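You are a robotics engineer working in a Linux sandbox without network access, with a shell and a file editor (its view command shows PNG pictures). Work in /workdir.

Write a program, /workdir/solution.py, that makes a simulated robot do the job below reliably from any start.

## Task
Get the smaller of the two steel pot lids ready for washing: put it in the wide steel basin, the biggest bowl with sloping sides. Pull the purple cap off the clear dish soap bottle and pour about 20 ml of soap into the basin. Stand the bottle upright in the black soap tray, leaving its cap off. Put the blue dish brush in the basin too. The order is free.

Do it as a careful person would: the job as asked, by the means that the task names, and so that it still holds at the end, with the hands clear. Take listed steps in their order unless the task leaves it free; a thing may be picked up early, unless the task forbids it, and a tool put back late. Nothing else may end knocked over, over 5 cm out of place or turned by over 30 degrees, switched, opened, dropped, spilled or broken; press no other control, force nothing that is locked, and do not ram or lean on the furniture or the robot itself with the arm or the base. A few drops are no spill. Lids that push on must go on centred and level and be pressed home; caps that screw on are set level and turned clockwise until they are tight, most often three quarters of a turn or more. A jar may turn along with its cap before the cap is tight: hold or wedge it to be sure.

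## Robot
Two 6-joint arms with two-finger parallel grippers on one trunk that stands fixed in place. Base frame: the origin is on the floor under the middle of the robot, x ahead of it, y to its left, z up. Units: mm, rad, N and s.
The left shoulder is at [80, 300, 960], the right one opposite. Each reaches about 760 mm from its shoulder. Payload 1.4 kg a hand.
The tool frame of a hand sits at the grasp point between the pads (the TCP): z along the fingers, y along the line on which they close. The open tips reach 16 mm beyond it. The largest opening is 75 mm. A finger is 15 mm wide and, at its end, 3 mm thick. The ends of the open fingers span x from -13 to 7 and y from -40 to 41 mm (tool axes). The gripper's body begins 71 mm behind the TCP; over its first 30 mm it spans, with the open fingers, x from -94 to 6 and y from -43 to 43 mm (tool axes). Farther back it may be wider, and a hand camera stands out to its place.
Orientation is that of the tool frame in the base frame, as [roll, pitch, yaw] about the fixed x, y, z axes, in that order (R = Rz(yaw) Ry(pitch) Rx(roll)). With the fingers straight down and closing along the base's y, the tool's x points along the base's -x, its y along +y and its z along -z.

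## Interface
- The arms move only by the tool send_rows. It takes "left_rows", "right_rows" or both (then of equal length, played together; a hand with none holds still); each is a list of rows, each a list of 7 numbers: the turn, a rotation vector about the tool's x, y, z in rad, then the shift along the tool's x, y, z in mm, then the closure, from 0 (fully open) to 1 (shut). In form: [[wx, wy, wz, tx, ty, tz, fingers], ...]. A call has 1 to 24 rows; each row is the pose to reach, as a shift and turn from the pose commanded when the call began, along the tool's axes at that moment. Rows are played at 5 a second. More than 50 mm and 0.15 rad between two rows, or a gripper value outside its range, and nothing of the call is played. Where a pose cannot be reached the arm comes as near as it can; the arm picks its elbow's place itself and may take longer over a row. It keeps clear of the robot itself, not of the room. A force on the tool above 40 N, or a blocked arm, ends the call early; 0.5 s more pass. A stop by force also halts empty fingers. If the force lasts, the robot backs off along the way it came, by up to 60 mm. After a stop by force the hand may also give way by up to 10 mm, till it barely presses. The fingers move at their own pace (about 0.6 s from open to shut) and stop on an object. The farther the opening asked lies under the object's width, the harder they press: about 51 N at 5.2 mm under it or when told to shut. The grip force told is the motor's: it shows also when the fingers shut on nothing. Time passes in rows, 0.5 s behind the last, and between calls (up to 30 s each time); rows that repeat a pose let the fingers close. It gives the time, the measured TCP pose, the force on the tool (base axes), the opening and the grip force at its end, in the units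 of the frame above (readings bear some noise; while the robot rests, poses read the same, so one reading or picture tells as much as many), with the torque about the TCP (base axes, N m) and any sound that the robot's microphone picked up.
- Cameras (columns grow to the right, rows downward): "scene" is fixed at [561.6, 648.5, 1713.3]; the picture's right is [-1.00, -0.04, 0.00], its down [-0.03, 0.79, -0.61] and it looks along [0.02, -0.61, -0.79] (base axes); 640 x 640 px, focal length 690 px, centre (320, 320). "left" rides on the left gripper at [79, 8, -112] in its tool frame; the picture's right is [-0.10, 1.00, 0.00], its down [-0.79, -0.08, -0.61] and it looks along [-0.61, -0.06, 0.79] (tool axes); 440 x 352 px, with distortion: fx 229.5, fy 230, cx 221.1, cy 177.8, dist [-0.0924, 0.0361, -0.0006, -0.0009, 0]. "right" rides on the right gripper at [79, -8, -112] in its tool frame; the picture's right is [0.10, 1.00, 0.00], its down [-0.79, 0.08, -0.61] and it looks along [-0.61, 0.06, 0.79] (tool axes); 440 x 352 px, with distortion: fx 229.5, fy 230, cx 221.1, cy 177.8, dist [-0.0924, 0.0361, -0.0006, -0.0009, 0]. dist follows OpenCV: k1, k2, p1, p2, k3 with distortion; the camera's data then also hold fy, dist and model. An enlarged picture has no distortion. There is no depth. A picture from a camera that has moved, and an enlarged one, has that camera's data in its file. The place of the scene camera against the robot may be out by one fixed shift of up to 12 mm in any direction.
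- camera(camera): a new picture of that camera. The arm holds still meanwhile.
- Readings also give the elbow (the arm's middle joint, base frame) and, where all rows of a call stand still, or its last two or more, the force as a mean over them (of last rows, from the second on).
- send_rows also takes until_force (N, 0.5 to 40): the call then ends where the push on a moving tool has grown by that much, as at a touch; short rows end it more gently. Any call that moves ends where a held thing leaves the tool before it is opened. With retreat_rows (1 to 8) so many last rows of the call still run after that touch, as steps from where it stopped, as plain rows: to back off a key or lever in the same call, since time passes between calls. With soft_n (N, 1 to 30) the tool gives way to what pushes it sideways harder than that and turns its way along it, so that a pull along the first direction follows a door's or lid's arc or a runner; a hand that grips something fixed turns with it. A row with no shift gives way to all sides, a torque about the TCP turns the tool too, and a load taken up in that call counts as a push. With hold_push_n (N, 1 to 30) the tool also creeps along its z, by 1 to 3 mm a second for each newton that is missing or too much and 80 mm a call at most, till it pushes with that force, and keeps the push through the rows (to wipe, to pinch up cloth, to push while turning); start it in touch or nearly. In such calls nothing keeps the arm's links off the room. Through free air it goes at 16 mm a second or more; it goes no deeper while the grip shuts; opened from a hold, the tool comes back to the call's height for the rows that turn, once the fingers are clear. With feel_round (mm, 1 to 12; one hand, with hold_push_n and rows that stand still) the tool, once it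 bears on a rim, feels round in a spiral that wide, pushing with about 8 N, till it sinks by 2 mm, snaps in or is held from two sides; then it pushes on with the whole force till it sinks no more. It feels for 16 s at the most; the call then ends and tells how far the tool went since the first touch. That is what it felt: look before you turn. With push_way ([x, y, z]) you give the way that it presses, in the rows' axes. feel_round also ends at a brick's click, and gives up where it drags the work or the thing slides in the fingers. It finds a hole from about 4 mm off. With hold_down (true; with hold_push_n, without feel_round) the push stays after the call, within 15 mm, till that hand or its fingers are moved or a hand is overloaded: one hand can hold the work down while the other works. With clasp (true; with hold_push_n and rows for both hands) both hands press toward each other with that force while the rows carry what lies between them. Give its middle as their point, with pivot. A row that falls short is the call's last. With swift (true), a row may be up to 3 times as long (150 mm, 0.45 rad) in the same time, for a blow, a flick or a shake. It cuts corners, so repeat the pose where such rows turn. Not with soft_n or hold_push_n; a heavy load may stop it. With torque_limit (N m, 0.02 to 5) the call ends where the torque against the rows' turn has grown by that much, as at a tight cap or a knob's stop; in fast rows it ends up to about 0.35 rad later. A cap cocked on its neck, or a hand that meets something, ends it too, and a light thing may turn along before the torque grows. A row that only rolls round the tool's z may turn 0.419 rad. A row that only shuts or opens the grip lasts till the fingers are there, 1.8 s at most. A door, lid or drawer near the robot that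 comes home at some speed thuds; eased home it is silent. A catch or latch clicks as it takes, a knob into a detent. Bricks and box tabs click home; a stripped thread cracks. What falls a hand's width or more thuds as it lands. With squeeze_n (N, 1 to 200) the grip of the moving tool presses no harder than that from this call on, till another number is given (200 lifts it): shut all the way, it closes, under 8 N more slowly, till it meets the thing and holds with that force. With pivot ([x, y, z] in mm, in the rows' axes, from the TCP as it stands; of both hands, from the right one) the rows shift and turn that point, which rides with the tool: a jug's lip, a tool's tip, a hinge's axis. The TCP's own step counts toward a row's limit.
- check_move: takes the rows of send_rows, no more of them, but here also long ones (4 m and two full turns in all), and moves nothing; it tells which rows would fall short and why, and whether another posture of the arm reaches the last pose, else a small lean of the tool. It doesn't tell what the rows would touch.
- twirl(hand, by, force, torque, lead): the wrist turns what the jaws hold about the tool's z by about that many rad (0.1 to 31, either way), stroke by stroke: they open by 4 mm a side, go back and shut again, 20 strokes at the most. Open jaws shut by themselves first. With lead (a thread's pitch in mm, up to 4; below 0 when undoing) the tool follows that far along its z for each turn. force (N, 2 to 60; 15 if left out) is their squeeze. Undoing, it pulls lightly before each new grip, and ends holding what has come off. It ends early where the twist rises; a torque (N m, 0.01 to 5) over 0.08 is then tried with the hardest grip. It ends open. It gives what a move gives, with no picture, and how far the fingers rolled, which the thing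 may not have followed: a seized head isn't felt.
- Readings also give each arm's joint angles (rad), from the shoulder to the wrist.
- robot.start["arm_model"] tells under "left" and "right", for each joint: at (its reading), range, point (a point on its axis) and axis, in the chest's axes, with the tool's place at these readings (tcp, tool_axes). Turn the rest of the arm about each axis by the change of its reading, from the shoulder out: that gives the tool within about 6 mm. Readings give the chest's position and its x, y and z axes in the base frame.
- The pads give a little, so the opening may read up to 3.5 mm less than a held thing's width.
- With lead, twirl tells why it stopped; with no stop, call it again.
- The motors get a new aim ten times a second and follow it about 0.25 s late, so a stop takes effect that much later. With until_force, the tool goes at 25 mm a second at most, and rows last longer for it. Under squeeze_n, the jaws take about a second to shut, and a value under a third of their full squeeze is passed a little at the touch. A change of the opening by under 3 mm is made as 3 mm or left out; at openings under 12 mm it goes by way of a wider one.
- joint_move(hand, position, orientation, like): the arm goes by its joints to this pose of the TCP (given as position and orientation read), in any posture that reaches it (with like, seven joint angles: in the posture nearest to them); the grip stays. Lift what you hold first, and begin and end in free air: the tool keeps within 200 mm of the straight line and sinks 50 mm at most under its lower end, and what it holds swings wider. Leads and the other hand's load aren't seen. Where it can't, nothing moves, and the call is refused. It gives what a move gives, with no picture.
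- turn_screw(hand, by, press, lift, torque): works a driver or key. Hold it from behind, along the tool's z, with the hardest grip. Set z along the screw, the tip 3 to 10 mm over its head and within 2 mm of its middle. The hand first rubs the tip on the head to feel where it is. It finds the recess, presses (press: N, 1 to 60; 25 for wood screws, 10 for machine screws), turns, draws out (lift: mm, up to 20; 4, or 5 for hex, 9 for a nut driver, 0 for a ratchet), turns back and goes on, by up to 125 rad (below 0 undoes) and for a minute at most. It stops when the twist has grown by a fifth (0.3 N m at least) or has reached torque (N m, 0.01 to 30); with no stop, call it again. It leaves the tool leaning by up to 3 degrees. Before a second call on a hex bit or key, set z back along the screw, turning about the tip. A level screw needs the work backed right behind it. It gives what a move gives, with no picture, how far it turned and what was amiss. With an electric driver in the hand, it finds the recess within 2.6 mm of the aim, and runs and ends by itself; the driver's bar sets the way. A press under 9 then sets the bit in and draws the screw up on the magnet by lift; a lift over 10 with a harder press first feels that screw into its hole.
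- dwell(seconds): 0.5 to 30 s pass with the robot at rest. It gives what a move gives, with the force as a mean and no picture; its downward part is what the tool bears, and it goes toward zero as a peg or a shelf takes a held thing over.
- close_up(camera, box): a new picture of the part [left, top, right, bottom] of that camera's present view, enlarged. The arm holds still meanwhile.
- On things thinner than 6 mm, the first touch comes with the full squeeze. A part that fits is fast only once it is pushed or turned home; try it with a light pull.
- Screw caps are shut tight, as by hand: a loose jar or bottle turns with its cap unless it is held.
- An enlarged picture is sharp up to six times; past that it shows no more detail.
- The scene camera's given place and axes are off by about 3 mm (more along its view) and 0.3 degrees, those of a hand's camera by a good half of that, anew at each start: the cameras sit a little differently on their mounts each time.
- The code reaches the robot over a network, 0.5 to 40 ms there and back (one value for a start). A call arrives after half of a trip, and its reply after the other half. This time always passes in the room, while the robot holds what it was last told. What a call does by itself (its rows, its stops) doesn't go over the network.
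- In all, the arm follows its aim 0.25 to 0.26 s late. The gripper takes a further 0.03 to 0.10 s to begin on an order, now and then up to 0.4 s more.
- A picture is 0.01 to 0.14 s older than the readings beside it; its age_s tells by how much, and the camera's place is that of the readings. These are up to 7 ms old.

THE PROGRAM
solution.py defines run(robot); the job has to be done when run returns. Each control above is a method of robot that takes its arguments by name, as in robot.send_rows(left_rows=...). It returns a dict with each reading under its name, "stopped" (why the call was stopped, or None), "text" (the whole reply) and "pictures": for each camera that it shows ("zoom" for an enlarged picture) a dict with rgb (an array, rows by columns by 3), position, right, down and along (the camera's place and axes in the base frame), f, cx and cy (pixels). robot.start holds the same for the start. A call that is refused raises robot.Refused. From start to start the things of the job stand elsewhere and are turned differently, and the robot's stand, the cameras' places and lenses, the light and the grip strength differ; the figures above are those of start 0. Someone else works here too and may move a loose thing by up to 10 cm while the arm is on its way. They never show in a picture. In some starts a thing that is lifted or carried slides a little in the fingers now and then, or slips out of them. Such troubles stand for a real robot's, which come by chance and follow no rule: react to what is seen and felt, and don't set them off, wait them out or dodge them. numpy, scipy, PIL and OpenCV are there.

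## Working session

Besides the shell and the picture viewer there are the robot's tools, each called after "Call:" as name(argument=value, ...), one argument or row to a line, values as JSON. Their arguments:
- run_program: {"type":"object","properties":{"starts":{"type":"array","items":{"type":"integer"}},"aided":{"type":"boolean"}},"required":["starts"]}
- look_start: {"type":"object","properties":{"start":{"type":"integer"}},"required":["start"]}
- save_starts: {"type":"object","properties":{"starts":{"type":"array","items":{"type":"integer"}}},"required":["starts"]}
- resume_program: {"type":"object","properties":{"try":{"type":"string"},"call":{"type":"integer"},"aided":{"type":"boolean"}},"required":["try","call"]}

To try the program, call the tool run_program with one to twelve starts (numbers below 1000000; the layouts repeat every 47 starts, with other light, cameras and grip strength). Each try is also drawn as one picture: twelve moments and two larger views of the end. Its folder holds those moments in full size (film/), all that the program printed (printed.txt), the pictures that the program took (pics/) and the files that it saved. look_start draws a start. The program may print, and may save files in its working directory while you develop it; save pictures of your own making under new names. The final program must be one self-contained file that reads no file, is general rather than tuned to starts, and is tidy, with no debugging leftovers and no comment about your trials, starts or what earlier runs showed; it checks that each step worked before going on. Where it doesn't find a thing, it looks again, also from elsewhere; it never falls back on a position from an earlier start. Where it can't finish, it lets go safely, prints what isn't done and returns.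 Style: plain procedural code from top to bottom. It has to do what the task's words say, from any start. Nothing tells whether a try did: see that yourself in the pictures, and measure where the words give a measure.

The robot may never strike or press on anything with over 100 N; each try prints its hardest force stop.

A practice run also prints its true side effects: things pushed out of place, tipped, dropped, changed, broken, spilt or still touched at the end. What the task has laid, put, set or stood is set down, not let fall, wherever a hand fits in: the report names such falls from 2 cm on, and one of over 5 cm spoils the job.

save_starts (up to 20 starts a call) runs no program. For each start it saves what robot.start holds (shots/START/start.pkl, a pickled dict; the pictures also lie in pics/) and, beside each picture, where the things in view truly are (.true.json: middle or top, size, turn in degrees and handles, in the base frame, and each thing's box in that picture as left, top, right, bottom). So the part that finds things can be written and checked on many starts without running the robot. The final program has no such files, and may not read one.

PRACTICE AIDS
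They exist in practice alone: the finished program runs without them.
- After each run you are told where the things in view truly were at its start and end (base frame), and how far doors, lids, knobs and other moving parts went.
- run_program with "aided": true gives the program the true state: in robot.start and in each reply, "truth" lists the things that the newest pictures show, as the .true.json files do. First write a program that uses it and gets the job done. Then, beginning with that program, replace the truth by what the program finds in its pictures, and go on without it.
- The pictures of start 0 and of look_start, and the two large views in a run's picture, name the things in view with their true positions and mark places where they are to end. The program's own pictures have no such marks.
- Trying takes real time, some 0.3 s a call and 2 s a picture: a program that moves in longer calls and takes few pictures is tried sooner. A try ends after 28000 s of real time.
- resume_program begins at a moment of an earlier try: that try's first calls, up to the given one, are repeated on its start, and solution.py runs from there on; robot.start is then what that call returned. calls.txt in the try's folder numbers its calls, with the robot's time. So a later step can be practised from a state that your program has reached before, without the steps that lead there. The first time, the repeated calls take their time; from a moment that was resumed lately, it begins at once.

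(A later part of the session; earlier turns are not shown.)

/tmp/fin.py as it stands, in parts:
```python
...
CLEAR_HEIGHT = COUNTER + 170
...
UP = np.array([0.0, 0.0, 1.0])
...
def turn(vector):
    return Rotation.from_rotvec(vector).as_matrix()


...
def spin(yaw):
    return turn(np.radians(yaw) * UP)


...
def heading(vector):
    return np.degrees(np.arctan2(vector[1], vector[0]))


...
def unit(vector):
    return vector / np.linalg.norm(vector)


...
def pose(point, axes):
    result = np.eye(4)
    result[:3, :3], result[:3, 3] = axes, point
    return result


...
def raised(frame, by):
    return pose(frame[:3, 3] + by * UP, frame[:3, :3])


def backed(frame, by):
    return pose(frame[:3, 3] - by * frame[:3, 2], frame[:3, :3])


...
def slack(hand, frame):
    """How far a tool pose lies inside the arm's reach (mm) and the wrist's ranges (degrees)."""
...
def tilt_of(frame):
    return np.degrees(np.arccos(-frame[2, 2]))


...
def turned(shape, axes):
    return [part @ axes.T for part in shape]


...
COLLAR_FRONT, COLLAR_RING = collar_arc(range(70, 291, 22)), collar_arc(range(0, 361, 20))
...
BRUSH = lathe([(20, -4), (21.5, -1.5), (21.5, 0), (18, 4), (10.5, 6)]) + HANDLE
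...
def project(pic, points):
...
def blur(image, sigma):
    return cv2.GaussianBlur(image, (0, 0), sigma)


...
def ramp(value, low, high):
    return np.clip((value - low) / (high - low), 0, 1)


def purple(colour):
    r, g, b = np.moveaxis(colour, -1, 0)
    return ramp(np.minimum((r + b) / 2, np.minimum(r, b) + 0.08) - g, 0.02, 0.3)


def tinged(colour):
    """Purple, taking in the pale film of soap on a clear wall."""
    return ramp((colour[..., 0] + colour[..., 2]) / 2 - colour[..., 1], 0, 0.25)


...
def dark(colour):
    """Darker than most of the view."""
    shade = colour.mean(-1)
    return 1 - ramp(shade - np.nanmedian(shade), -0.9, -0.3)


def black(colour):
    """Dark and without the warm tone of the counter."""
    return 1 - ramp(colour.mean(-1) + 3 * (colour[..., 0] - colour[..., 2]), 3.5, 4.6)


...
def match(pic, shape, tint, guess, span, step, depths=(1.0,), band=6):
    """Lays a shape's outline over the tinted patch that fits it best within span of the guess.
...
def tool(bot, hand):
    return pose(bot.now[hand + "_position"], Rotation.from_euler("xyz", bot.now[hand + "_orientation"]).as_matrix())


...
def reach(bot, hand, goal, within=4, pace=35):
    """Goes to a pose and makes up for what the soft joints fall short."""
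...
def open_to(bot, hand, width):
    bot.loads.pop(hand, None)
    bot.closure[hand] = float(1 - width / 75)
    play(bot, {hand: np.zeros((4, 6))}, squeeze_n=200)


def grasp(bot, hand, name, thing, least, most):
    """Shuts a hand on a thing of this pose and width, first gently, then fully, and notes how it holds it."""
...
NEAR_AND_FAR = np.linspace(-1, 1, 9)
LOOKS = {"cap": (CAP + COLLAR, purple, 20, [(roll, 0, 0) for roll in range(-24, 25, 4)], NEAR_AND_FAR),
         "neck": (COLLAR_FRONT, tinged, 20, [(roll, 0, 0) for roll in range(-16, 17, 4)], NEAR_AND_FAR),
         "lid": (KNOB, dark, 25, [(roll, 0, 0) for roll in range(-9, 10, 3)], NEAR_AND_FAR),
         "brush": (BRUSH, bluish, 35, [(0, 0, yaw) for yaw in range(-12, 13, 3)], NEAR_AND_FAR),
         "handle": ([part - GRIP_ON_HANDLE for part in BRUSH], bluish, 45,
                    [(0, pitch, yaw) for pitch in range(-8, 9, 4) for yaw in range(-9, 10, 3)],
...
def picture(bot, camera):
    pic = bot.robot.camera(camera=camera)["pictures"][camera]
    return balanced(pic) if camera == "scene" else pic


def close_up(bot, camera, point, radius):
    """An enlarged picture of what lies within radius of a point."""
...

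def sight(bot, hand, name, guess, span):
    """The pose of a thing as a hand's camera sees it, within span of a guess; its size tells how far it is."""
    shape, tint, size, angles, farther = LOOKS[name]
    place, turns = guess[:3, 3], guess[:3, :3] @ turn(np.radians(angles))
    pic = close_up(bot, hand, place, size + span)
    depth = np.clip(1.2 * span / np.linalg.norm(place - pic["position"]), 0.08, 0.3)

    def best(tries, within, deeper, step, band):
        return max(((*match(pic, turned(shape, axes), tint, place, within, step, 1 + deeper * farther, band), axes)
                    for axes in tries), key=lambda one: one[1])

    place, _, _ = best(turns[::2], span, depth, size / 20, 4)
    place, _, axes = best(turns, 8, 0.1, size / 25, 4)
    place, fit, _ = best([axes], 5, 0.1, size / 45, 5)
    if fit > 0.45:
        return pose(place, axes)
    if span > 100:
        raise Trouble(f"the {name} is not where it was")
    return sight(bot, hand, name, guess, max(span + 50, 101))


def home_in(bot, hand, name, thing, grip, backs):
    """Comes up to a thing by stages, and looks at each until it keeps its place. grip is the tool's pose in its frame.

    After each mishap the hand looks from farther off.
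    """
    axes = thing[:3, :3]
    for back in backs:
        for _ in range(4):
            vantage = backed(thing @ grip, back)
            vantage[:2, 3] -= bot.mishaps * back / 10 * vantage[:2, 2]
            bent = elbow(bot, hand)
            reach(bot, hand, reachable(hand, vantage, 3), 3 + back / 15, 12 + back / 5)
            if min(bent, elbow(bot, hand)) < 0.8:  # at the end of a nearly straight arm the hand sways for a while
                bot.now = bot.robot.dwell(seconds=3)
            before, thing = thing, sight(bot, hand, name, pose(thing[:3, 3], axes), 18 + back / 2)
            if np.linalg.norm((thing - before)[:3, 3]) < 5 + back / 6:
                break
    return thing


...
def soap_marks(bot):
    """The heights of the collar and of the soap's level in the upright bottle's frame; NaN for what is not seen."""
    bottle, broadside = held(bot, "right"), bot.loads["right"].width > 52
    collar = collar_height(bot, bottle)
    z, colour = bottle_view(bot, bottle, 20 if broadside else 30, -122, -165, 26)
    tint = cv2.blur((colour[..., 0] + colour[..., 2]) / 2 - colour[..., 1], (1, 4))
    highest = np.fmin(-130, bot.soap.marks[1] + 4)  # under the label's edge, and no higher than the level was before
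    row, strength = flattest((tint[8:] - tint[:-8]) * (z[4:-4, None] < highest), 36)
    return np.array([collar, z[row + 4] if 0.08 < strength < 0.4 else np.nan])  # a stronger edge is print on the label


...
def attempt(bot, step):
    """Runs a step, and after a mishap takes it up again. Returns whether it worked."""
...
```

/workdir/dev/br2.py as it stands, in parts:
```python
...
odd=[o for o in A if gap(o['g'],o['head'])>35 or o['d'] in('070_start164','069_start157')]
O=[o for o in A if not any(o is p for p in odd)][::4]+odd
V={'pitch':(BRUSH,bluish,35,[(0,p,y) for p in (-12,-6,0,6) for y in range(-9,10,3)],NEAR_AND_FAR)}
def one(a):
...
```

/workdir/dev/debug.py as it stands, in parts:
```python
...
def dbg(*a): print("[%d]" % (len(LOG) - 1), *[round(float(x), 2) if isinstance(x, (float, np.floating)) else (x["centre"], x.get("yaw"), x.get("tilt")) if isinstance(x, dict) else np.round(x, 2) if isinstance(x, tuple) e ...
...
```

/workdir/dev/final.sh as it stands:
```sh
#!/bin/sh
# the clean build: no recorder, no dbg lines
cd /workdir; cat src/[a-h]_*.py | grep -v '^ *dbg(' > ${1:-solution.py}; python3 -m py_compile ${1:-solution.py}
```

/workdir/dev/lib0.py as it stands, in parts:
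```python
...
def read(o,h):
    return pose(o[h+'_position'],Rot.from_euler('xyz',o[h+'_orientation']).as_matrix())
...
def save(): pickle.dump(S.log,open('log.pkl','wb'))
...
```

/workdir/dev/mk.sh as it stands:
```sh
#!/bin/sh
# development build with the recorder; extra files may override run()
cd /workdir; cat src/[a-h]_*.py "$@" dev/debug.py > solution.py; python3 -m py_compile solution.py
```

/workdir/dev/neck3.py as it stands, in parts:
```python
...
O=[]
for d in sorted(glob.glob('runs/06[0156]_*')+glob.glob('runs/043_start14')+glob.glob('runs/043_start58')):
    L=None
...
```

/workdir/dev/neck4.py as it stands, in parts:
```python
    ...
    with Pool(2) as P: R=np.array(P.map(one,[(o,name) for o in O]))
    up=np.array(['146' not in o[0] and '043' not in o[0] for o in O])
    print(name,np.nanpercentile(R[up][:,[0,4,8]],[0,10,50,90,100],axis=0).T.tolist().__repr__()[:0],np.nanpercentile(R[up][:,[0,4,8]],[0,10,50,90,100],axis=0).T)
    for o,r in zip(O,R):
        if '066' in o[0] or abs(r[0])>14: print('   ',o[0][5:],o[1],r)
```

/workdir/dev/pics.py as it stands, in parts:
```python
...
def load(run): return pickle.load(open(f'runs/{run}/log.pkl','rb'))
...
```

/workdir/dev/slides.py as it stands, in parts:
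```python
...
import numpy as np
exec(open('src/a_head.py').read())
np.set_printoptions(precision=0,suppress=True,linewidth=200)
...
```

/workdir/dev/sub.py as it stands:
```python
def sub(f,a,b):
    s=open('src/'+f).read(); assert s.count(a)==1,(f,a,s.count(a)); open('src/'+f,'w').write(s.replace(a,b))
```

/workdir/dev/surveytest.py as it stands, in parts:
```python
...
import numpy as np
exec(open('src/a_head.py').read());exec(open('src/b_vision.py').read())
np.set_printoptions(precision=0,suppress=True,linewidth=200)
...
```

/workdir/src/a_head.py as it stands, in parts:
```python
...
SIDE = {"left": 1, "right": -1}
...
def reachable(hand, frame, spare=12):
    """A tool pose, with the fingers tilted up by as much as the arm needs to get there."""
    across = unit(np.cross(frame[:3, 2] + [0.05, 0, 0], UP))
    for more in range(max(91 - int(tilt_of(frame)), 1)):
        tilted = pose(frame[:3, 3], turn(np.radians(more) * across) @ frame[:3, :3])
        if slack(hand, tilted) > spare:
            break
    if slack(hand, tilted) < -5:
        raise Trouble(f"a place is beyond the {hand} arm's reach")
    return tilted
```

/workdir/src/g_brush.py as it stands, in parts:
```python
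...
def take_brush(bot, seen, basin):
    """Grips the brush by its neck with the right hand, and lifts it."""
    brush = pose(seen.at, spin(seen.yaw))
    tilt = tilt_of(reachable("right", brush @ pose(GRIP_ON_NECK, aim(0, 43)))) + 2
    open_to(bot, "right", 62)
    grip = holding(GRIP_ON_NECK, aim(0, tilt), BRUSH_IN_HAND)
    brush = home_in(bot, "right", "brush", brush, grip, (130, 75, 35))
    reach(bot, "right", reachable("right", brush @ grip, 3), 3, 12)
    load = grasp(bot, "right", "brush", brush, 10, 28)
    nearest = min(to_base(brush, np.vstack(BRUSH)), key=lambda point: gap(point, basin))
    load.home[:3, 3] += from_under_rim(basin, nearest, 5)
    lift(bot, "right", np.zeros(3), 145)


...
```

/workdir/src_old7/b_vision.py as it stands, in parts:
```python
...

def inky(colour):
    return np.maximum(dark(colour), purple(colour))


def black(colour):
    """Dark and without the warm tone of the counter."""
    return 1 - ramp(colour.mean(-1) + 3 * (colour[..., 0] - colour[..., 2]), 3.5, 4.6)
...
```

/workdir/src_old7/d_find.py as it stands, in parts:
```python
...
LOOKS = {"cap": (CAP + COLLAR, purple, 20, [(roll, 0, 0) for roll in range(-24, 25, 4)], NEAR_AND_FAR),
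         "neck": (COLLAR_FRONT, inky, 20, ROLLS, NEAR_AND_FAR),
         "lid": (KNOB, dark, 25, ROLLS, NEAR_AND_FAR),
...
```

```bash
cd /workdir && cat > /tmp/q.py <<'EOF'
import pickle,numpy as np,glob,re
exec(open('/tmp/fin.py').read())
np.set_printoptions(suppress=True,precision=1,linewidth=200)
L=pickle.load(open('runs/070_start150/log.pkl','rb'))
e=L[269]; T=pose(e['left_position'],Rotation.from_euler('xyz',e['left_orientation']).as_matrix()); print(T[:3,3],tilt_of(T),heading(T[:3,2]),slack('left',T),e['left_joint angles'])
F=raised(backed(T,25),max(CLEAR_HEIGHT-T[2,3],70)); across = unit(np.cross(F[:3, 2] + [0.05, 0, 0], UP))
print([round(slack('left',pose(F[:3,3],turn(np.radians(m)*across)@F[:3,:3]))) for m in range(-20,31,5)])
# lateral error at the brush grasp
R=[]
for d in sorted(glob.glob('runs/06[0159]_*')+glob.glob('runs/070_*')):
    L=pickle.load(open(d+'/log.pkl','rb'))
    for l in open(d+'/dbg.txt'):
        if 'grasp brush' in l:
            n=int(re.findall(r'\d+',l)[0])
            def tr(n): 
                t={t['name']:t for m in L[:n+1] for t in m.get('truth',[])}['dish brush']; return np.array(t['centre'])+spin(t['yaw'])@[56,0,0]
            R.append([*(tr(n)-tr(n-2))[1:2],L[n]['right_position'][1]-L[n-2]['right_position'][1]]); break
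R=np.array(R); print(np.sort(R[:,0]-R[:,1]))
# jumps
J={}
for d in sorted(glob.glob('runs/06[0159]_*')+glob.glob('runs/070_*')):
    L=pickle.load(open(d+'/log.pkl','rb')); prev=None
    for l in open(d+'/dbg.txt'):
        if ' sight ' in l:
            v=[float(x) for x in re.findall(r'-?\d+\.?\d*',l)]; n=int(v[0]); name=l.split()[2]; g=np.array(v[1:4])-v[4:7]
            hand='left' if name in('lid','handle') or 'take_capped_bottle' not in L[n]['_from'] and 'grip_bottle' not in L[n]['_from'] and name=='cap' else 'right'
            dist=np.linalg.norm(g-L[n][hand+'_position'])
            if np.hypot(v[4],v[5])>28: print(d[5:],n,name,L[n]['_from'][-4],round(dist),v[4:7],v[-1])
EOF
python3 /tmp/q.py
```

```text
[ 428.8  154.  1003.8] 59.588580096270356 -89.02553233831395 22.455280891419108 [0.068, 0.328, 0.0, 1.525, 1.147, 0.536, -1.412]
[-11, -9, -7, -5, -4, -4, -5, -7, -14, -32, -67]
[-3.7 -3.3 -2.  -1.8 -1.6 -1.4 -1.4 -1.3 -1.3 -1.3 -1.3 -1.2 -1.2 -1.1 -1.  -0.9 -0.9 -0.8 -0.8 -0.8 -0.8 -0.7 -0.5 -0.5 -0.4 -0.4 -0.4 -0.3 -0.2 -0.1 -0.  -0.  -0.  -0.   0.   0.2  0.3  0.3  0.3
  0.4  0.5  0.8  1.   1.5  1.6  1.9  2.   2.   2.5  2.6  2.7  2.7  2.7  3.1  3.7  3.7  4.1  4.4 13.8]
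060_start122 145 lid take_lid 109 [37.5, 4.9, 7.1] 0.65
060_start122 147 lid take_lid 108 [32.9, 3.6, 0.4] 0.64
060_start123 182 brush take_brush 102 [28.4, -3.1, -19.7] 0.67
060_start124 151 lid drag_lid 120 [54.7, 53.9, 2.3] 0.62
061_start133 223 brush take_brush 50 [-0.7, 40.3, -2.9] 0.82
061_start133 225 brush take_brush 54 [-7.2, 40.4, 0.3] 0.77
061_start136 171 brush take_brush 102 [29.4, -2.9, -13.5] 0.66
061_start137 142 lid take_lid 163 [33.0, -0.8, 85.3] 0.63
061_start137 145 lid home_in 163 [69.7, 209.0, -100.2] 0.38
061_start137 153 lid take_lid 176 [149.5, 150.9, -11.8] 0.36
061_start137 154 lid home_in 176 [71.5, 113.1, 34.1] 0.18
061_start137 162 lid take_lid 186 [63.0, 104.1, 82.9] 0.21
061_start137 163 lid home_in 186 [66.5, 108.0, 56.8] 0.19
061_start137 170 lid take_lid 218 [129.8, 144.0, 15.7] 0.36
061_start137 171 lid home_in 218 [101.1, 124.7, 62.2] 0.19
061_start137 178 lid take_lid 231 [138.0, 147.7, 13.8] 0.35
061_start137 179 lid home_in 231 [101.7, 129.1, 45.8] 0.22
061_start138 189 brush take_brush 52 [19.3, 64.4, 0.5] 0.69
061_start139 114 neck attempt 84 [19.3, 34.2, -6.4] 0.91
065_start137 138 lid take_lid 167 [-27.8, -11.2, -67.2] 0.58
065_start137 140 lid take_lid 175 [218.6, -79.4, 77.7] 0.31
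065_start137 141 lid home_in 175 [90.4, -2.4, 142.8] 0.66
065_start137 144 lid take_lid 164 [87.0, -65.0, -82.6] 0.22
065_start137 145 lid home_in 164 [148.2, -80.8, -98.8] 0.22
065_start140 12 cap take_capped_bottle 153 [15.7, 23.3, -0.5] 0.83
065_start140 131 lid take_lid 177 [32.1, -1.1, -10.2] 0.65
065_start144 124 lid take_lid 172 [28.1, -2.6, 0.4] 0.66
065_start145 12 cap take_capped_bottle 150 [15.2, 35.7, 4.4] 0.86
065_start145 130 lid take_lid 177 [35.5, 7.6, -20.9] 0.59
065_start145 157 lid take_lid 188 [34.2, 7.4, -22.5] 0.58
065_start145 183 lid take_lid 195 [35.9, 7.4, -23.8] 0.57
065_start145 211 lid take_lid 198 [33.3, 6.9, -23.3] 0.59
065_start145 251 brush take_brush 106 [16.2, 29.3, 5.3] 0.79
065_start146 199 brush take_brush 50 [18.3, 60.9, -0.1] 0.7
065_start146 202 brush take_brush 56 [-0.8, 30.1, 0.9] 0.83
065_start147 156 lid take_lid 171 [-23.0, -22.6, 13.4] 0.59
065_start147 158 lid take_lid 168 [15.7, -51.8, -5.5] 0.65
065_start149 129 lid take_lid 173 [31.7, 6.3, -0.3] 0.62
069_start145 12 cap take_capped_bottle 150 [15.6, 35.5, 3.4] 0.87
069_start145 140 lid take_lid 174 [35.9, 8.6, -23.7] 0.57
069_start145 167 lid take_lid 176 [33.6, 7.9, -20.6] 0.59
069_start145 209 brush take_brush 103 [17.9, 28.7, 5.0] 0.76
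069_start147 177 lid take_lid 171 [-29.5, -5.6, 16.4] 0.56
069_start147 271 lid take_lid 125 [50.4, -23.7, -0.3] 0.65
069_start151 142 lid take_lid 178 [35.7, 5.2, 3.9] 0.68
069_start152 131 lid take_lid 175 [28.1, -1.9, -26.3] 0.6
069_start157 118 lid take_lid 175 [27.1, 8.5, -2.1] 0.7
069_start157 184 brush take_brush 98 [28.5, 11.3, -11.6] 0.64
069_start157 190 brush take_brush 50 [98.7, 55.4, -8.7] 0.45
069_start157 191 brush home_in 50 [39.2, 100.2, 7.1] 0.44
069_start158 15 cap take_capped_bottle 155 [23.2, 16.5, -10.8] 0.83
069_start159 181 brush take_brush 52 [53.2, 3.9, 0.2] 0.83
070_start157 106 lid take_lid 175 [27.3, 7.8, -1.0] 0.69
070_start163 136 neck grip_bottle 111 [33.7, 13.3, 6.0] 0.82
070_start163 144 neck grip_bottle 73 [-31.4, -4.5, -13.3] 0.78
070_start164 212 brush take_brush 55 [77.8, 99.1, -21.3] 0.66
070_start164 216 brush take_brush 58 [46.3, -90.9, -25.2] 0.42
070_start164 217 brush home_in 58 [16.2, -92.4, -6.4] 0.51
070_start164 221 brush take_brush 47 [58.5, -39.1, -3.0] 0.42
070_start164 222 brush home_in 47 [63.8, -39.8, -4.2] 0.45
070_start164 226 brush take_brush 55 [2.6, -55.1, 15.5] 0.29
070_start164 227 brush home_in 55 [98.5, -124.1, 112.7] 0.23
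070_start164 275 brush take_brush 113 [112.6, -1.5, -38.3] 0.35
070_start164 276 brush home_in 113 [120.1, -1.7, -41.0] 0.38
070_start164 284 brush take_brush 120 [134.1, -1.6, -45.5] 0.37
070_start164 285 brush home_in 120 [127.9, -4.0, -58.1] 0.39
070_start164 293 brush take_brush 127 [138.4, -2.1, -46.1] 0.38
070_start164 294 brush home_in 127 [131.4, -3.2, -61.3] 0.42
070_start164 302 brush take_brush 133 [142.9, -1.7, -46.8] 0.36
070_start164 303 brush home_in 133 [143.4, -2.6, -46.0] 0.35
070_start165 128 lid take_lid 180 [31.9, 15.4, -22.4] 0.63
070_start166 134 lid take_lid 175 [22.2, -22.0, -20.1] 0.61
070_start166 223 brush take_brush 53 [29.3, 70.5, -1.8] 0.7
```

```bash
cd /workdir && cat > /tmp/ed.py <<'EOF'
import sys; sys.path.insert(0,'dev')
from sub import sub
sub('a_head.py','''    for more in range(max(91 - int(tilt_of(frame)), 1)):
        tilted = pose(frame[:3, 3], turn(np.radians(more) * across) @ frame[:3, :3])
        if slack(hand, tilted) > spare:
            break
    if slack(hand, tilted) < -5:
''','''    tilted = max((pose(frame[:3, 3], turn(np.radians(more) * across) @ frame[:3, :3])
                  for more in range(max(91 - int(tilt_of(frame)), 1))), key=lambda one: min(slack(hand, one), spare))
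    if slack(hand, tilted) < -15:
''')
sub('d_find.py','''def sight(bot, hand, name, guess, span):
    """The pose of a thing as a hand's camera sees it, within span of a guess; its size tells how far it is."""
    shape, tint, size, angles, farther = LOOKS[name]
    place, turns = guess[:3, 3], guess[:3, :3] @ turn(np.radians(angles))
    pic = close_up(bot, hand, place, size + span)
    depth = np.clip(1.2 * span / np.linalg.norm(place - pic["position"]), 0.08, 0.3)

    def best(tries, within, deeper, step, band):
        return max(((*match(pic, turned(shape, axes), tint, place, within, step, 1 + deeper * farther, band), axes)
                    for axes in tries), key=lambda one: one[1])

    place, _, _ = best(turns[::2], span, depth, size / 20, 4)
''','''def sight(bot, hand, name, guess, span):
    """The pose of a thing as a hand's camera sees it, within span of a guess; its size tells how far it is."""
    shape, tint, size, angles, farther = LOOKS[name]
    place, turns = guess[:3, 3], guess[:3, :3] @ turn(np.radians(angles))
    pic = close_up(bot, hand, place, size + span)
    eye, distance = pic["position"], np.linalg.norm(place - pic["position"])

    def best(tries, within, deeper, step, band):
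        return max(((*match(pic, turned(shape, axes), tint, place, within, step, 1 + deeper * farther, band), axes)
                    for axes in tries), key=lambda one: one[1])

    for _ in range(3):  # a thing that is off to one side shows another outline
        rough, _, _ = best(turns[::2], span, np.clip(1.2 * span / distance, 0.08, 0.3), size / 20, 4)
        before, place = place, eye + distance * unit(rough - eye)
        if np.linalg.norm(place - before) < 25:
            break
        pic = close_up(bot, hand, place, size + span)
    place = rough
''')
sub('d_find.py','''def home_in(bot, hand, name, thing, grip, backs):
    """Comes up to a thing by stages, and looks at each until it keeps its place. grip is the tool's pose in its frame.

    After each mishap the hand looks from farther off.
    """''','''def home_in(bot, hand, name, thing, grip, backs, anew=False):
    """Comes up to a thing by stages, and looks at each until it keeps its place. grip is the tool's pose in its frame.

    If the thing is moved meanwhile, the hand begins anew. After each mishap it looks from farther off.
    """''')
sub('d_find.py','''            if np.linalg.norm((thing - before)[:3, 3]) < 5 + back / 6:
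                break
''','''            change = np.linalg.norm((thing - before)[:3, 3])
            if change > 40 and back < backs[0] and not anew:
                return home_in(bot, hand, name, pose(thing[:3, 3], axes), grip, backs, True)
            if change < 5 + back / 6:
                break
''')
sub('g_brush.py','''    reach(bot, "right", reachable("right", brush @ grip, 3), 3, 12)
    load = grasp(bot, "right", "brush", brush, 10, 28)
''','''    open_to(bot, "right", 36)  # wider fingers could take in the tray's rim
    reach(bot, "right", reachable("right", brush @ grip, 3), 3, 12)
    load = grasp(bot, "right", "brush", brush, 13.5, 17.5)
''')
EOF
python3 /tmp/ed.py; dev/final.sh /tmp/fin.py; awk 'length>120' /tmp/fin.py
sed -i "s/^V=.*/V={'yaw':LOOKS['brush'],'pitch':(BRUSH,bluish,35,[(0,p,y) for p in (-5,0,5) for y in range(-12,13,3)],NEAR_AND_FAR)}/; s/^O=\[o for o in A if not any(o is p for p in odd)\]\[::4\]+odd/odd=[o for o in odd if not(o['d']=='070_start164' and 213<o['n']<230)]; O=[o for o in A if not any(o is p for p in odd) and o['d']!='070_start164'][::6]+odd/" dev/br2.py; sed -i "s/span=(83,55,35).*/span=18+np.linalg.norm(o['g']+[48,0,7]-o['tcp'])\/2/" dev/br2.py; time python3 dev/br2.py; grep -n "neck\|grasp\|TROUBLE\|down" runs/070_start163/dbg.txt | head -20
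```

```text
yaw [[-13.  -2.   7.  17.  32.]
 [ -7.   6.  12.  18.  31.]
 [ -6.  -3.   3.  10.  14.]
 [-10.  -4.   8.  16.  21.]
 [  0.   0.   0.   0.   0.]
 [ -5.  -4.  -1.   1.   3.]
 [ 62.  71.  84.  93.  94.]
 [-12.  -2.   8.  17.  32.]
 [ 62.  71.  84.  93.  94.]]
    061_start133 223 [-3.  8. -1. 19.  0. -2. 82. -2. 82.]
    061_start136 173 [15. 18. -0. -1.  0.  1. 75. 15. 75.]
    061_start138 189 [ 5. 10.  8. 15.  0. -2. 76.  1. 69.]
    065_start146 199 [14. 20.  4. 10.  0. -4. 71. 14. 70.]
    069_start157 184 [ 31.  28.   7. -12.   0.  -4.  64.  31.  64.]
    069_start157 186 [11. 12.  8. -3.  0. -4. 78. 11. 78.]
    069_start157 188 [ 30.  28.  -5. -11.   0.  -1.  73.  30.  73.]
    069_start157 190 [ 71.  66.  25. -16.   0.  12.  45.  79.  45.]
    069_start157 191 [ 70.  66.  24. -17.   0.  12.  44.  37.  44.]
    069_start159 181 [-3.  3.  3. 15.  0.  1. 83. -3. 83.]
    070_start164 210 [21. 20.  4. -7.  0.  1. 76. 21. 76.]
    070_start164 212 [ 73.  63.  29. -23.   0.  -5.  67.  90.  66.]
    070_start164 236 [24. 23.  4. -8.  0.  1. 75. 24. 75.]
    070_start164 238 [24. 24. -1. -6.  0.  1. 73. 24. 73.]
    070_start164 241 [15. 16. -2. -0.  0. -2. 65. 15. 65.]
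    070_start166 223 [ 9. 15.  7. 12.  0. -1. 77.  5. 70.]
pitch [[-13.  -2.   6.  16.  32.]
 [ -7.   6.  11.  17.  31.]
 [ -7.  -4.   3.  10.  14.]
 [-10.  -2.   8.  16.  21.]
 [  0.   0.   0.   5.   5.]
 [ -5.  -4.  -1.   2.   4.]
 [ 72.  77.  85.  92.  94.]
 [-12.  -2.   8.  17.  32.]
 [ 62.  71.  84.  93.  94.]]
    061_start133 223 [-2.  9. -1. 19.  0. -2. 82. -2. 82.]
    061_start136 173 [ 6. 10. -0.  4.  5.  1. 85. 15. 75.]
    061_start138 189 [ 4. 10.  7. 15.  0. -2. 77.  1. 69.]
    065_start146 199 [ 0.  8. -1. 15.  5.  2. 82. 14. 70.]
    069_start157 184 [ 1.  3.  5.  4.  5. -4. 81. 31. 64.]
    069_start157 186 [ 9. 10.  8. -2.  0. -4. 80. 11. 78.]
    069_start157 188 [14. 15. -1. -3.  0. -4. 73. 30. 73.]
    069_start157 190 [17. 18.  6.  4.  5.  9. 60. 79. 45.]
    069_start157 191 [16. 18.  5.  4.  5.  9. 60. 37. 44.]
    069_start159 181 [-3.  3.  3. 15.  0.  1. 84. -3. 83.]
    070_start164 210 [10. 11.  4. -1.  5.  1. 85. 21. 76.]
    070_start164 212 [14. 16.  1. -1.  5.  4. 82. 90. 66.]
    070_start164 236 [ 8.  9.  4. -0.  5.  1. 86. 24. 75.]
    070_start164 238 [12. 13. -1. -0.  5.  1. 85. 24. 73.]
    070_start164 241 [11. 12. -2.  1.  5.  4. 69. 15. 65.]
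    070_start166 223 [ 9. 14.  7. 12.  0. -1. 77.  5. 70.]
10:[22] grasp bottle 47.9
15:[39] grasp bottle 25.5
19:[54] down cap ([586.0, 521.0, 875.0], 159.0, 4)
41:[109] TROUBLE pour the bottle has slipped
43:[128] down bottle ([656.0, -56.0, 944.0], 20.0, 5)
45:[136] sight neck [ 697.6  -38.  1036. ] [33.7 13.3  6. ] [0. 0. 0.] 0.82
46:[138] sight neck [ 687.8  -40.8 1032.6] [-9.8 -2.8 -3.4] [0. 0. 0.] 0.83
47:[140] sight neck [ 700.8  -37.6 1042.9] [13.   3.1 10.3] [ 4.  0. -0.] 0.72
48:[142] sight neck [ 712.8  -35.7 1046.4] [12.   1.9  3.5] [ 4.  0. -0.] 0.74
49:[144] sight neck [ 681.4  -40.2 1033.1] [-31.4  -4.5 -13.3] [0. 0. 0.] 0.78
50:[147] sight neck [ 673.8  -40.  1033. ] [-7.6  0.2 -0.1] [0. 0. 0.] 0.77
51:[151] grasp bottle 40.5
59:[175] down bottle ([545.0, -285.0, 946.0], 39.0, 4)
60:[178] sight neck [ 563.2 -279.6 1023.2] [ 4.9 -3.3 -7.2] [0. 0. 0.] 0.85
70:[205] grasp lid 39.4
73:[220] down lid ([632.0, 113.0, 899.0], -15.0, 7)
81:[239] grasp brush 15.6
84:[253] grasp brush 23.5
87:[271] down brush ([620.0, 149.0, 934.0], -18.0, 22)
real	2m33.138s
user	4m14.676s
sys	0m1.439s
```

```bash
cd /workdir && cat > /tmp/ed.py <<'EOF'
import sys; sys.path.insert(0,'dev')
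from sub import sub
sub('d_find.py','''         "brush": (BRUSH, bluish, 35, [(0, 0, yaw) for yaw in range(-12, 13, 3)], NEAR_AND_FAR),''','''         "brush": (BRUSH, bluish, 35, [(0, pitch, yaw) for pitch in range(-4, 9, 4) for yaw in range(-12, 13, 3)],
                   NEAR_AND_FAR),''')
EOF
python3 /tmp/ed.py; dev/final.sh /tmp/fin.py
cat > /tmp/q.py <<'EOF'
import pickle,numpy as np,glob,re
from PIL import Image
exec(open('/tmp/fin.py').read())
np.set_printoptions(suppress=True,precision=2,linewidth=200)
L=pickle.load(open('runs/070_start163/log.pkl','rb')); ims=[]
def inky(c): return np.maximum(dark(c),purple(c))
def hue(lo,hi): return lambda c: ramp((c[...,0]+c[...,2])/2-c[...,1],lo,hi)
for n,g in ((136,[697.6,-38,1036]),(138,[687.8,-40.8,1032.6]),(140,[700.8,-37.6,1042.9]),(142,[712.8,-35.7,1046.4]),(144,[681.4,-40.2,1033.1]),(147,[673.8,-40,1033])):
    p=L[n]['pictures']['zoom']; g=np.array(g); e=p['position']; g=e+(g-e)*(674-e[0])/(g[0]-e[0])
    print(n,round(np.linalg.norm(g-e)))
    for nm,t in (('tinged',tinged),('inky',inky),('h',hue(-0.1,0.5))):
        print('   ',nm,np.array([match(p,turned(COLLAR_FRONT,spin(20)),t,e+k*(g-e),8,0.45,band=5)[1] for k in (0.85,0.925,1,1.075,1.15,1.25)]))
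    c=project(p,g-16*UP).astype(int); s=np.s_[c[1]-50:c[1]+50,c[0]-70:c[0]+70]
    col=np.log(8+blur(p['rgb'].astype(np.float32),0.7))
    ims.append(cv2.resize(np.hstack([p['rgb'][s],np.dstack([(255*hue(-0.1,0.5)(col)[s]).astype(np.uint8)]*3)]),None,fx=2,fy=2))
Image.fromarray(np.vstack([np.hstack(ims[i:i+2]) for i in (0,2,4)])).save('view/a.png')
EOF
python3 /tmp/q.py
```

```text
136 260
    tinged [0.68 0.75 0.8  0.82 0.79 0.74]
    inky [0.73 0.82 0.86 0.83 0.78 0.74]
    h [0.66 0.76 0.81 0.8  0.76 0.72]
138 216
    tinged [0.74 0.81 0.85 0.84 0.8  0.76]
    inky [0.78 0.87 0.9  0.87 0.82 0.78]
    h [0.72 0.82 0.85 0.82 0.77 0.74]
140 189
    tinged [0.63 0.71 0.75 0.75 0.71 0.65]
    inky [0.69 0.79 0.81 0.79 0.74 0.68]
    h [0.62 0.75 0.73 0.7  0.65 0.6 ]
142 173
    tinged [0.59 0.66 0.75 0.75 0.74 0.71]
    inky [0.78 0.86 0.84 0.78 0.72 0.69]
    h [0.6  0.73 0.76 0.73 0.71 0.68]
144 164
    tinged [0.6  0.68 0.76 0.76 0.72 0.65]
    inky [0.75 0.83 0.81 0.76 0.71 0.67]
    h [0.6  0.74 0.76 0.73 0.68 0.62]
147 200
    tinged [0.66 0.74 0.77 0.74 0.7  0.67]
    inky [0.71 0.8  0.81 0.76 0.73 0.68]
    h [0.67 0.78 0.75 0.69 0.66 0.64]
```

View /workdir/view/a.png

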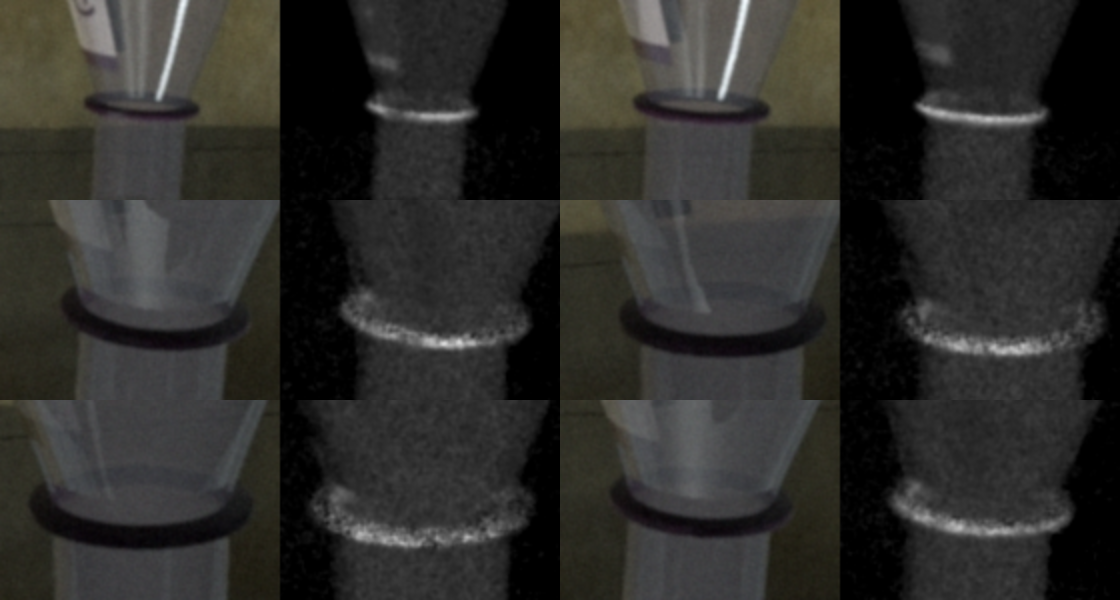

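```bash
cd /workdir && sed -i "s#glob.glob('runs/06\[0156\]_\*')+#glob.glob('runs/06[0156]_*')+glob.glob('runs/070_start163')+#" dev/neck3.py && cat > /tmp/q.py <<'EOF'
src=open('dev/neck3.py').read().split('def one')[0]
exec(src)
O=[o for o in O if o[0][5:8] in('043','066','070')]+[o for o in O if o[0][5:8] not in('043','066','070')][::2]
pickle.dump(O,open('/tmp/neck.pkl','wb'))
EOF
python3 /tmp/q.py; sed -i "s/; O=O\[:11\].*//; s/^V=.*/V={'both':(COLLAR_FRONT,lambda c:(dark(c)+tinged(c))\/2,R5),'c':(COLLAR_FRONT,hue(-0.1,0.5),R5),'both2':(COLLAR_FRONT,lambda c:(dark(c)+2*hue(-0.1,0.5)(c))\/3,R5)}/; s/if '066' in o\[0\] or abs(r\[0\])>14/if o[0][5:8] in('066','070')/; s/'043' not in o\[0\] for/'043' not in o[0] and '070' not in o[0] for/" dev/neck4.py; python3 dev/neck4.py
```

```text
both  [[-16.  -2.   6.  12.  14.]
 [ -0.  -0.   0.   0.   0.]
 [ 76.  78.  81.  83.  85.]]
    066_start146 5 [  42.   26.    0.  -12.    0.  637. -243. 1032.   81.]
    066_start146 7 [ -35.   -3.   -7.  -12.    0.  618. -252. 1028.   79.]
    066_start146 9 [   3.   -6.    3.  -12.    0.  626. -251. 1031.   76.]
    066_start146 12 [ -12.    3.   -5.  -16.    0.  608. -260. 1024.   78.]
    066_start146 15 [  -1.   -2.   -0.  -16.   -0.  607. -262. 1024.   76.]
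    066_start146 17 [  21.    4.    8.  -16.   -0.  609. -264. 1024.   77.]
    070_start163 136 [  23.    3.    2.    0.    0.  685.  -42. 1032.   81.]
    070_start163 138 [ -22.   -0.   -7.    0.    0.  676.  -44. 1029.   87.]
    070_start163 140 [   5.   -1.    6.    4.    0.  693.  -41. 1039.   78.]
    070_start163 142 [ -27.    2.  -12.    0.    0.  675.  -43. 1030.   81.]
    070_start163 144 [ -41.    4.  -18.    0.    0.  672.  -43. 1029.   81.]
    070_start163 147 [  -6.    2.    0.    0.    0.  675.  -40. 1033.   80.]
    070_start163 178 [   5.   -4.   -7.   -4.   -0.  565. -277. 1023.   83.]
c  [[-28. -21.  -1.   6.   8.]
 [ -0.  -0.   0.   0.   0.]
 [ 75.  79.  82.  84.  85.]]
    066_start146 5 [  20.   23.   -5.  -12.    0.  621. -258. 1027.   84.]
    066_start146 7 [ -38.   -5.   -7.  -12.    0.  616. -255. 1027.   77.]
    066_start146 9 [  -6.   -8.    0.  -12.    0.  619. -257. 1029.   77.]
    066_start146 12 [ -11.    1.   -4.  -12.   -0.  610. -261. 1025.   78.]
    066_start146 15 [   4.   -2.    3.  -12.    0.  612. -260. 1027.   75.]
    066_start146 17 [  25.    3.   11.  -12.   -0.  612. -263. 1027.   79.]
    070_start163 136 [  23.    3.    3.    0.    0.  685.  -42. 1033.   81.]
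    070_start163 138 [ -19.   -0.   -6.    0.    0.  679.  -43. 1030.   83.]
    070_start163 140 [ -21.    1.   -4.    0.    0.  668.  -45. 1028.   74.]
    070_start163 142 [ -29.    2.  -13.    0.    0.  673.  -43. 1030.   75.]
    070_start163 144 [ -34.    5.  -15.    0.    0.  679.  -41. 1032.   76.]
    070_start163 147 [ -15.    2.   -3.    0.    0.  666.  -42. 1030.   77.]
    070_start163 178 [  -4.   -4.  -10.   -4.   -0.  558. -282. 1020.   83.]
both2  [[-20.  -3.   3.  10.  12.]
 [ -0.  -0.   0.   0.   0.]
 [ 77.  78.  81.  83.  85.]]
    066_start146 5 [  27.   24.   -3.  -12.    0.  626. -253. 1028.   81.]
    066_start146 7 [ -36.   -3.   -7.  -12.    0.  618. -253. 1027.   79.]
    066_start146 9 [   1.   -6.    2.  -12.    0.  624. -252. 1031.   76.]
    066_start146 12 [ -12.    1.   -5.  -12.   -0.  609. -262. 1024.   78.]
    066_start146 15 [  -2.   -2.   -0.  -16.   -0.  607. -262. 1024.   76.]
    066_start146 17 [  26.    4.   11.  -12.   -0.  613. -262. 1027.   76.]
    070_start163 136 [  20.    3.    2.    0.    0.  682.  -43. 1032.   80.]
    070_start163 138 [ -23.   -0.   -7.    0.    0.  675.  -44. 1029.   86.]
    070_start163 140 [ -16.    1.   -3.    0.    0.  672.  -44. 1030.   80.]
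    070_start163 142 [ -31.    2.  -14.    0.    0.  671.  -44. 1029.   82.]
    070_start163 144 [ -43.    4.  -18.    0.    0.  670.  -44. 1028.   82.]
    070_start163 147 [ -10.    1.   -2.    0.    0.  671.  -41. 1031.   80.]
    070_start163 178 [   5.   -4.   -7.   -4.   -0.  565. -277. 1023.   83.]
```

```bash
cd /workdir && cat > /tmp/ed.py <<'EOF'
import sys; sys.path.insert(0,'dev')
from sub import sub
sub('b_vision.py','''def purple(colour):''','''def magenta(colour):
    return (colour[..., 0] + colour[..., 2]) / 2 - colour[..., 1]


def purple(colour):''')
sub('b_vision.py','ramp((colour[..., 0] + colour[..., 2]) / 2 - colour[..., 1], 0, 0.25)','ramp(magenta(colour), 0, 0.25)')
sub('b_vision.py','''def black(colour):''','''def inky(colour):
    """Dark purple."""
    return (dark(colour) + 2 * ramp(magenta(colour), -0.1, 0.5)) / 3


def black(colour):''')
sub('d_find.py','COLLAR_FRONT, tinged,','COLLAR_FRONT, inky,')
sub('e_bottle.py','cv2.blur((colour[..., 0] + colour[..., 2]) / 2 - colour[..., 1], (1, 4))','cv2.blur(magenta(colour), (1, 4))')
EOF
python3 /tmp/ed.py; dev/final.sh /tmp/fin.py; awk 'length>120' /tmp/fin.py; dev/mk.sh; sed -n '/^def sight/,/^def check_basin/p' /tmp/fin.py
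```

```text
def sight(bot, hand, name, guess, span):
    """The pose of a thing as a hand's camera sees it, within span of a guess; its size tells how far it is."""
    shape, tint, size, angles, farther = LOOKS[name]
    place, turns = guess[:3, 3], guess[:3, :3] @ turn(np.radians(angles))
    pic = close_up(bot, hand, place, size + span)
    eye, distance = pic["position"], np.linalg.norm(place - pic["position"])

    def best(tries, within, deeper, step, band):
        return max(((*match(pic, turned(shape, axes), tint, place, within, step, 1 + deeper * farther, band), axes)
                    for axes in tries), key=lambda one: one[1])

    for _ in range(3):  # a thing that is off to one side shows another outline
        rough, _, _ = best(turns[::2], span, np.clip(1.2 * span / distance, 0.08, 0.3), size / 20, 4)
        before, place = place, eye + distance * unit(rough - eye)
        if np.linalg.norm(place - before) < 25:
            break
        pic = close_up(bot, hand, place, size + span)
    place = rough
    place, _, axes = best(turns, 8, 0.1, size / 25, 4)
    place, fit, _ = best([axes], 5, 0.1, size / 45, 5)
    if fit > 0.45:
        return pose(place, axes)
    if span > 100:
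        raise Trouble(f"the {name} is not where it was")
    return sight(bot, hand, name, guess, max(span + 50, 101))


def home_in(bot, hand, name, thing, grip, backs, anew=False):
    """Comes up to a thing by stages, and looks at each until it keeps its place. grip is the tool's pose in its frame.

    If the thing is moved meanwhile, the hand begins anew. After each mishap it looks from farther off.
    """
    axes = thing[:3, :3]
    for back in backs:
        for _ in range(4):
            vantage = backed(thing @ grip, back)
            vantage[:2, 3] -= bot.mishaps * back / 10 * vantage[:2, 2]
            bent = elbow(bot, hand)
            reach(bot, hand, reachable(hand, vantage, 3), 3 + back / 15, 12 + back / 5)
            if min(bent, elbow(bot, hand)) < 0.8:  # at the end of a nearly straight arm the hand sways for a while
                bot.now = bot.robot.dwell(seconds=3)
            before, thing = thing, sight(bot, hand, name, pose(thing[:3, 3], axes), 18 + back / 2)
            change = np.linalg.norm((thing - before)[:3, 3])
            if change > 40 and back < backs[0] and not anew:
                return home_in(bot, hand, name, pose(thing[:3, 3], axes), grip, backs, True)
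            if change < 5 + back / 6:
                break
    return thing


def check_basin(bot, basin):
```

```bash
cd /workdir && cat > /tmp/ed.py <<'EOF'
import sys; sys.path.insert(0,'dev')
from sub import sub
sub('d_find.py','''    eye, distance = pic["position"], np.linalg.norm(place - pic["position"])
''','''    eye, distance = pic["position"], np.linalg.norm(place - pic["position"])
    depth = np.clip(1.2 * span / distance, 0.08, 0.3)
''')
sub('d_find.py','''    for _ in range(3):  # a thing that is off to one side shows another outline
        rough, _, _ = best(turns[::2], span, np.clip(1.2 * span / distance, 0.08, 0.3), size / 20, 4)
        before, place = place, eye + distance * unit(rough - eye)
        if np.linalg.norm(place - before) < 25:
            break
        pic = close_up(bot, hand, place, size + span)
    place = rough
''','''    place, _, _ = best(turns[::2], span, depth, size / 20, 4)
    aside = eye + distance * unit(place - eye)
    if np.linalg.norm(aside - guess[:3, 3]) > 25:  # a thing that is off to one side shows another outline
        place, pic = aside, close_up(bot, hand, aside, size + 40)
        place, _, _ = best(turns[::2], 40, depth, size / 20, 4)
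''')
EOF
python3 /tmp/ed.py; dev/final.sh /tmp/fin.py; dev/mk.sh; sed -i "s/^V=.*/V={'now':LOOKS['brush']}/" dev/br2.py; time python3 dev/br2.py
```

```text
now [[-12.  -1.   5.  11.  32.]
 [ -7.   7.  11.  15.  31.]
 [ -7.  -4.   3.  10.  14.]
 [-10.   0.   8.  16.  21.]
 [ -4.   0.   0.   4.   8.]
 [ -5.  -4.  -1.   2.   3.]
 [ 72.  81.  87.  94.  95.]
 [-12.  -2.   8.  17.  32.]
 [ 62.  71.  84.  93.  94.]]
    061_start133 223 [-3.  9. -1. 19.  0. -2. 82. -2. 82.]
    061_start136 173 [ 7. 11. -0.  4.  4.  1. 86. 15. 75.]
    061_start138 189 [-3.  3.  4. 18.  4.  4. 84.  1. 69.]
    065_start146 199 [ 5. 12.  0. 13.  4.  2. 84. 14. 70.]
    069_start157 184 [ 3.  4.  5.  3.  4. -4. 85. 31. 64.]
    069_start157 186 [ 1.  4.  8.  3.  4. -4. 83. 11. 78.]
    069_start157 188 [ 6.  7. -1.  1.  4. -4. 79. 30. 73.]
    069_start157 190 [30. 30. 11. -1.  4.  9. 64. 79. 45.]
    069_start157 191 [29. 29. 10. -1.  4.  9. 64. 37. 44.]
    069_start159 181 [-3.  3.  3. 15.  0.  1. 83. -3. 83.]
    070_start164 210 [ 9. 10.  4. -1.  4.  1. 89. 21. 76.]
    070_start164 212 [16. 18.  3. -1.  4.  1. 84. 90. 66.]
    070_start164 236 [ 9. 10.  4. -1.  4.  1. 87. 24. 75.]
    070_start164 238 [13. 14. -1. -1.  4.  1. 86. 24. 73.]
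    070_start164 241 [11. 12. -2.  0.  8.  4. 80. 15. 65.]
    070_start166 223 [ 1.  8.  3. 15.  4.  5. 82.  5. 70.]
real	2m27.101s
user	4m14.085s
sys	0m1.161s
```

```bash
cd /workdir && cat > dev/x4.py <<'EOF'


def run(robot):
    bot = SimpleNamespace(robot=robot, now=robot.start, closure={hand: 0.0 for hand in SIDE}, loads={}, taken={},
                          offset={hand: np.zeros(3) for hand in SIDE}, mishaps=0)
    bot.first = {hand: tool(bot, hand) for hand in SIDE}
    attempt(bot, let_go)
    print(attempt(bot, brush_to_basin))
    attempt(bot, let_go)
    picture(bot, "scene")
EOF
dev/mk.sh dev/x4.py
```

```text
(no output)
```

Call:
resume_program(
  try="070_start150",
  call=208,
  aided=true,
)

```text
start 150: the program ran to its end; ended at 420 s after 62 calls; force stops 0; side effects: none; picture: runs/071_start150/film.png
truly, at the start (base frame, mm): small steel lid middle [660.0, 388.0, 887.0], turned 111.0 degrees; steel basin middle [690.0, 110.0, 905.0], turned -180.0 degrees; dish soap bottle middle [650.0, -70.0, 942.0], turned 180.0 degrees; black soap tray top [670.0, -270.0, 863.0], turned 180.0 degrees; dish brush middle [670.0, -130.0, 880.0], turned -180.0 degrees; soap tray middle [675.0, -269.0, 877.0], turned 180.0 degrees; scouring pad middle [696.0, -279.0, 870.0]; kitchen scale tare button middle [614.0, 675.0, 879.0], slid to -0.0 (shut 0.0, open 2.0); bottle cap middle [650.0, -70.0, 1015.0], turned 180.0 degrees; kitchen scale middle [700.0, 730.0, 869.0], turned -90.0 degrees
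truly, at the end (base frame, mm): small steel lid middle [685.0, 109.0, 895.0], turned 85.0 degrees; steel basin middle [689.0, 110.0, 905.0], turned 179.0 degrees; dish soap bottle middle [601.0, -272.0, 945.0], turned -152.0 degrees; black soap tray top [670.0, -271.0, 863.0], turned 180.0 degrees; dish brush middle [660.0, 158.0, 934.0], turned -13.0 degrees; soap tray middle [675.0, -270.0, 877.0], turned 180.0 degrees; bottle cap middle [615.0, 530.0, 872.0], turned -5.0 degrees; scouring pad middle [696.0, -280.0, 870.0]
truly, parts that move: kitchen scale tare button slides from 0 (shut) to 2 (open) mm: -0 at the start, -0 to -0 on the way, -0 at the end; top drawer slides from 0 (shut) to 515 (open) mm: -0 at the start, -0 to -0 on the way, -0 at the end; second drawer slides from 0 (shut) to 515 (open) mm: 0 at the start, 0 to 0 on the way, 0 at the end; right low cupboard door turns from 0 (shut) to 108 (open) degrees: 0 at the start, 0 to 0 on the way, 0 at the end
True
```

```bash
cd /workdir && cat runs/071_start150/dbg.txt | cut -c1-140
```

```text
[6] find basin [682. 116. 951.] 0 0.81
[7] find brush [ 591.7 -148.6  885. ] 2.0 0.85
[10] sight brush [ 594.1 -143.1  901.7] [ 2.4  5.5 16.7] [0. 0. 0.] 0.92
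[12] sight brush [ 598.2 -146.9  898.4] [ 4.1 -3.8 -3.3] [0. 0. 0.] 0.9
[14] sight brush [ 600.2 -148.2  895.8] [ 1.9 -1.3 -2.6] [0. 0. 0.] 0.88
[18] grasp brush 16.0
[26] sight handle [427.6  42.2 935.5] [-2.3  6.  -6.8] [-0. -8. -3.] 0.86
[28] sight handle [429.2  34.9 932.7] [ 1.6 -7.3 -2.8] [-0. -8. -3.] 0.91
[32] grasp brush 23.6
[39] check basin [0. 2. 0.] 0.6
[48] lower 32.94 [0.  6.  7.2 7.7 7.8 2.5 1.3 0.6]
[50] down brush ([656.0, 158.0, 941.0], -17.0, 22)
[54] find basin [680. 116. 951.] 0 0.75
```

```bash
cd /workdir && dev/mk.sh && rm -rf src_old9 && cp -r src src_old9
```

```text
(no output)
```

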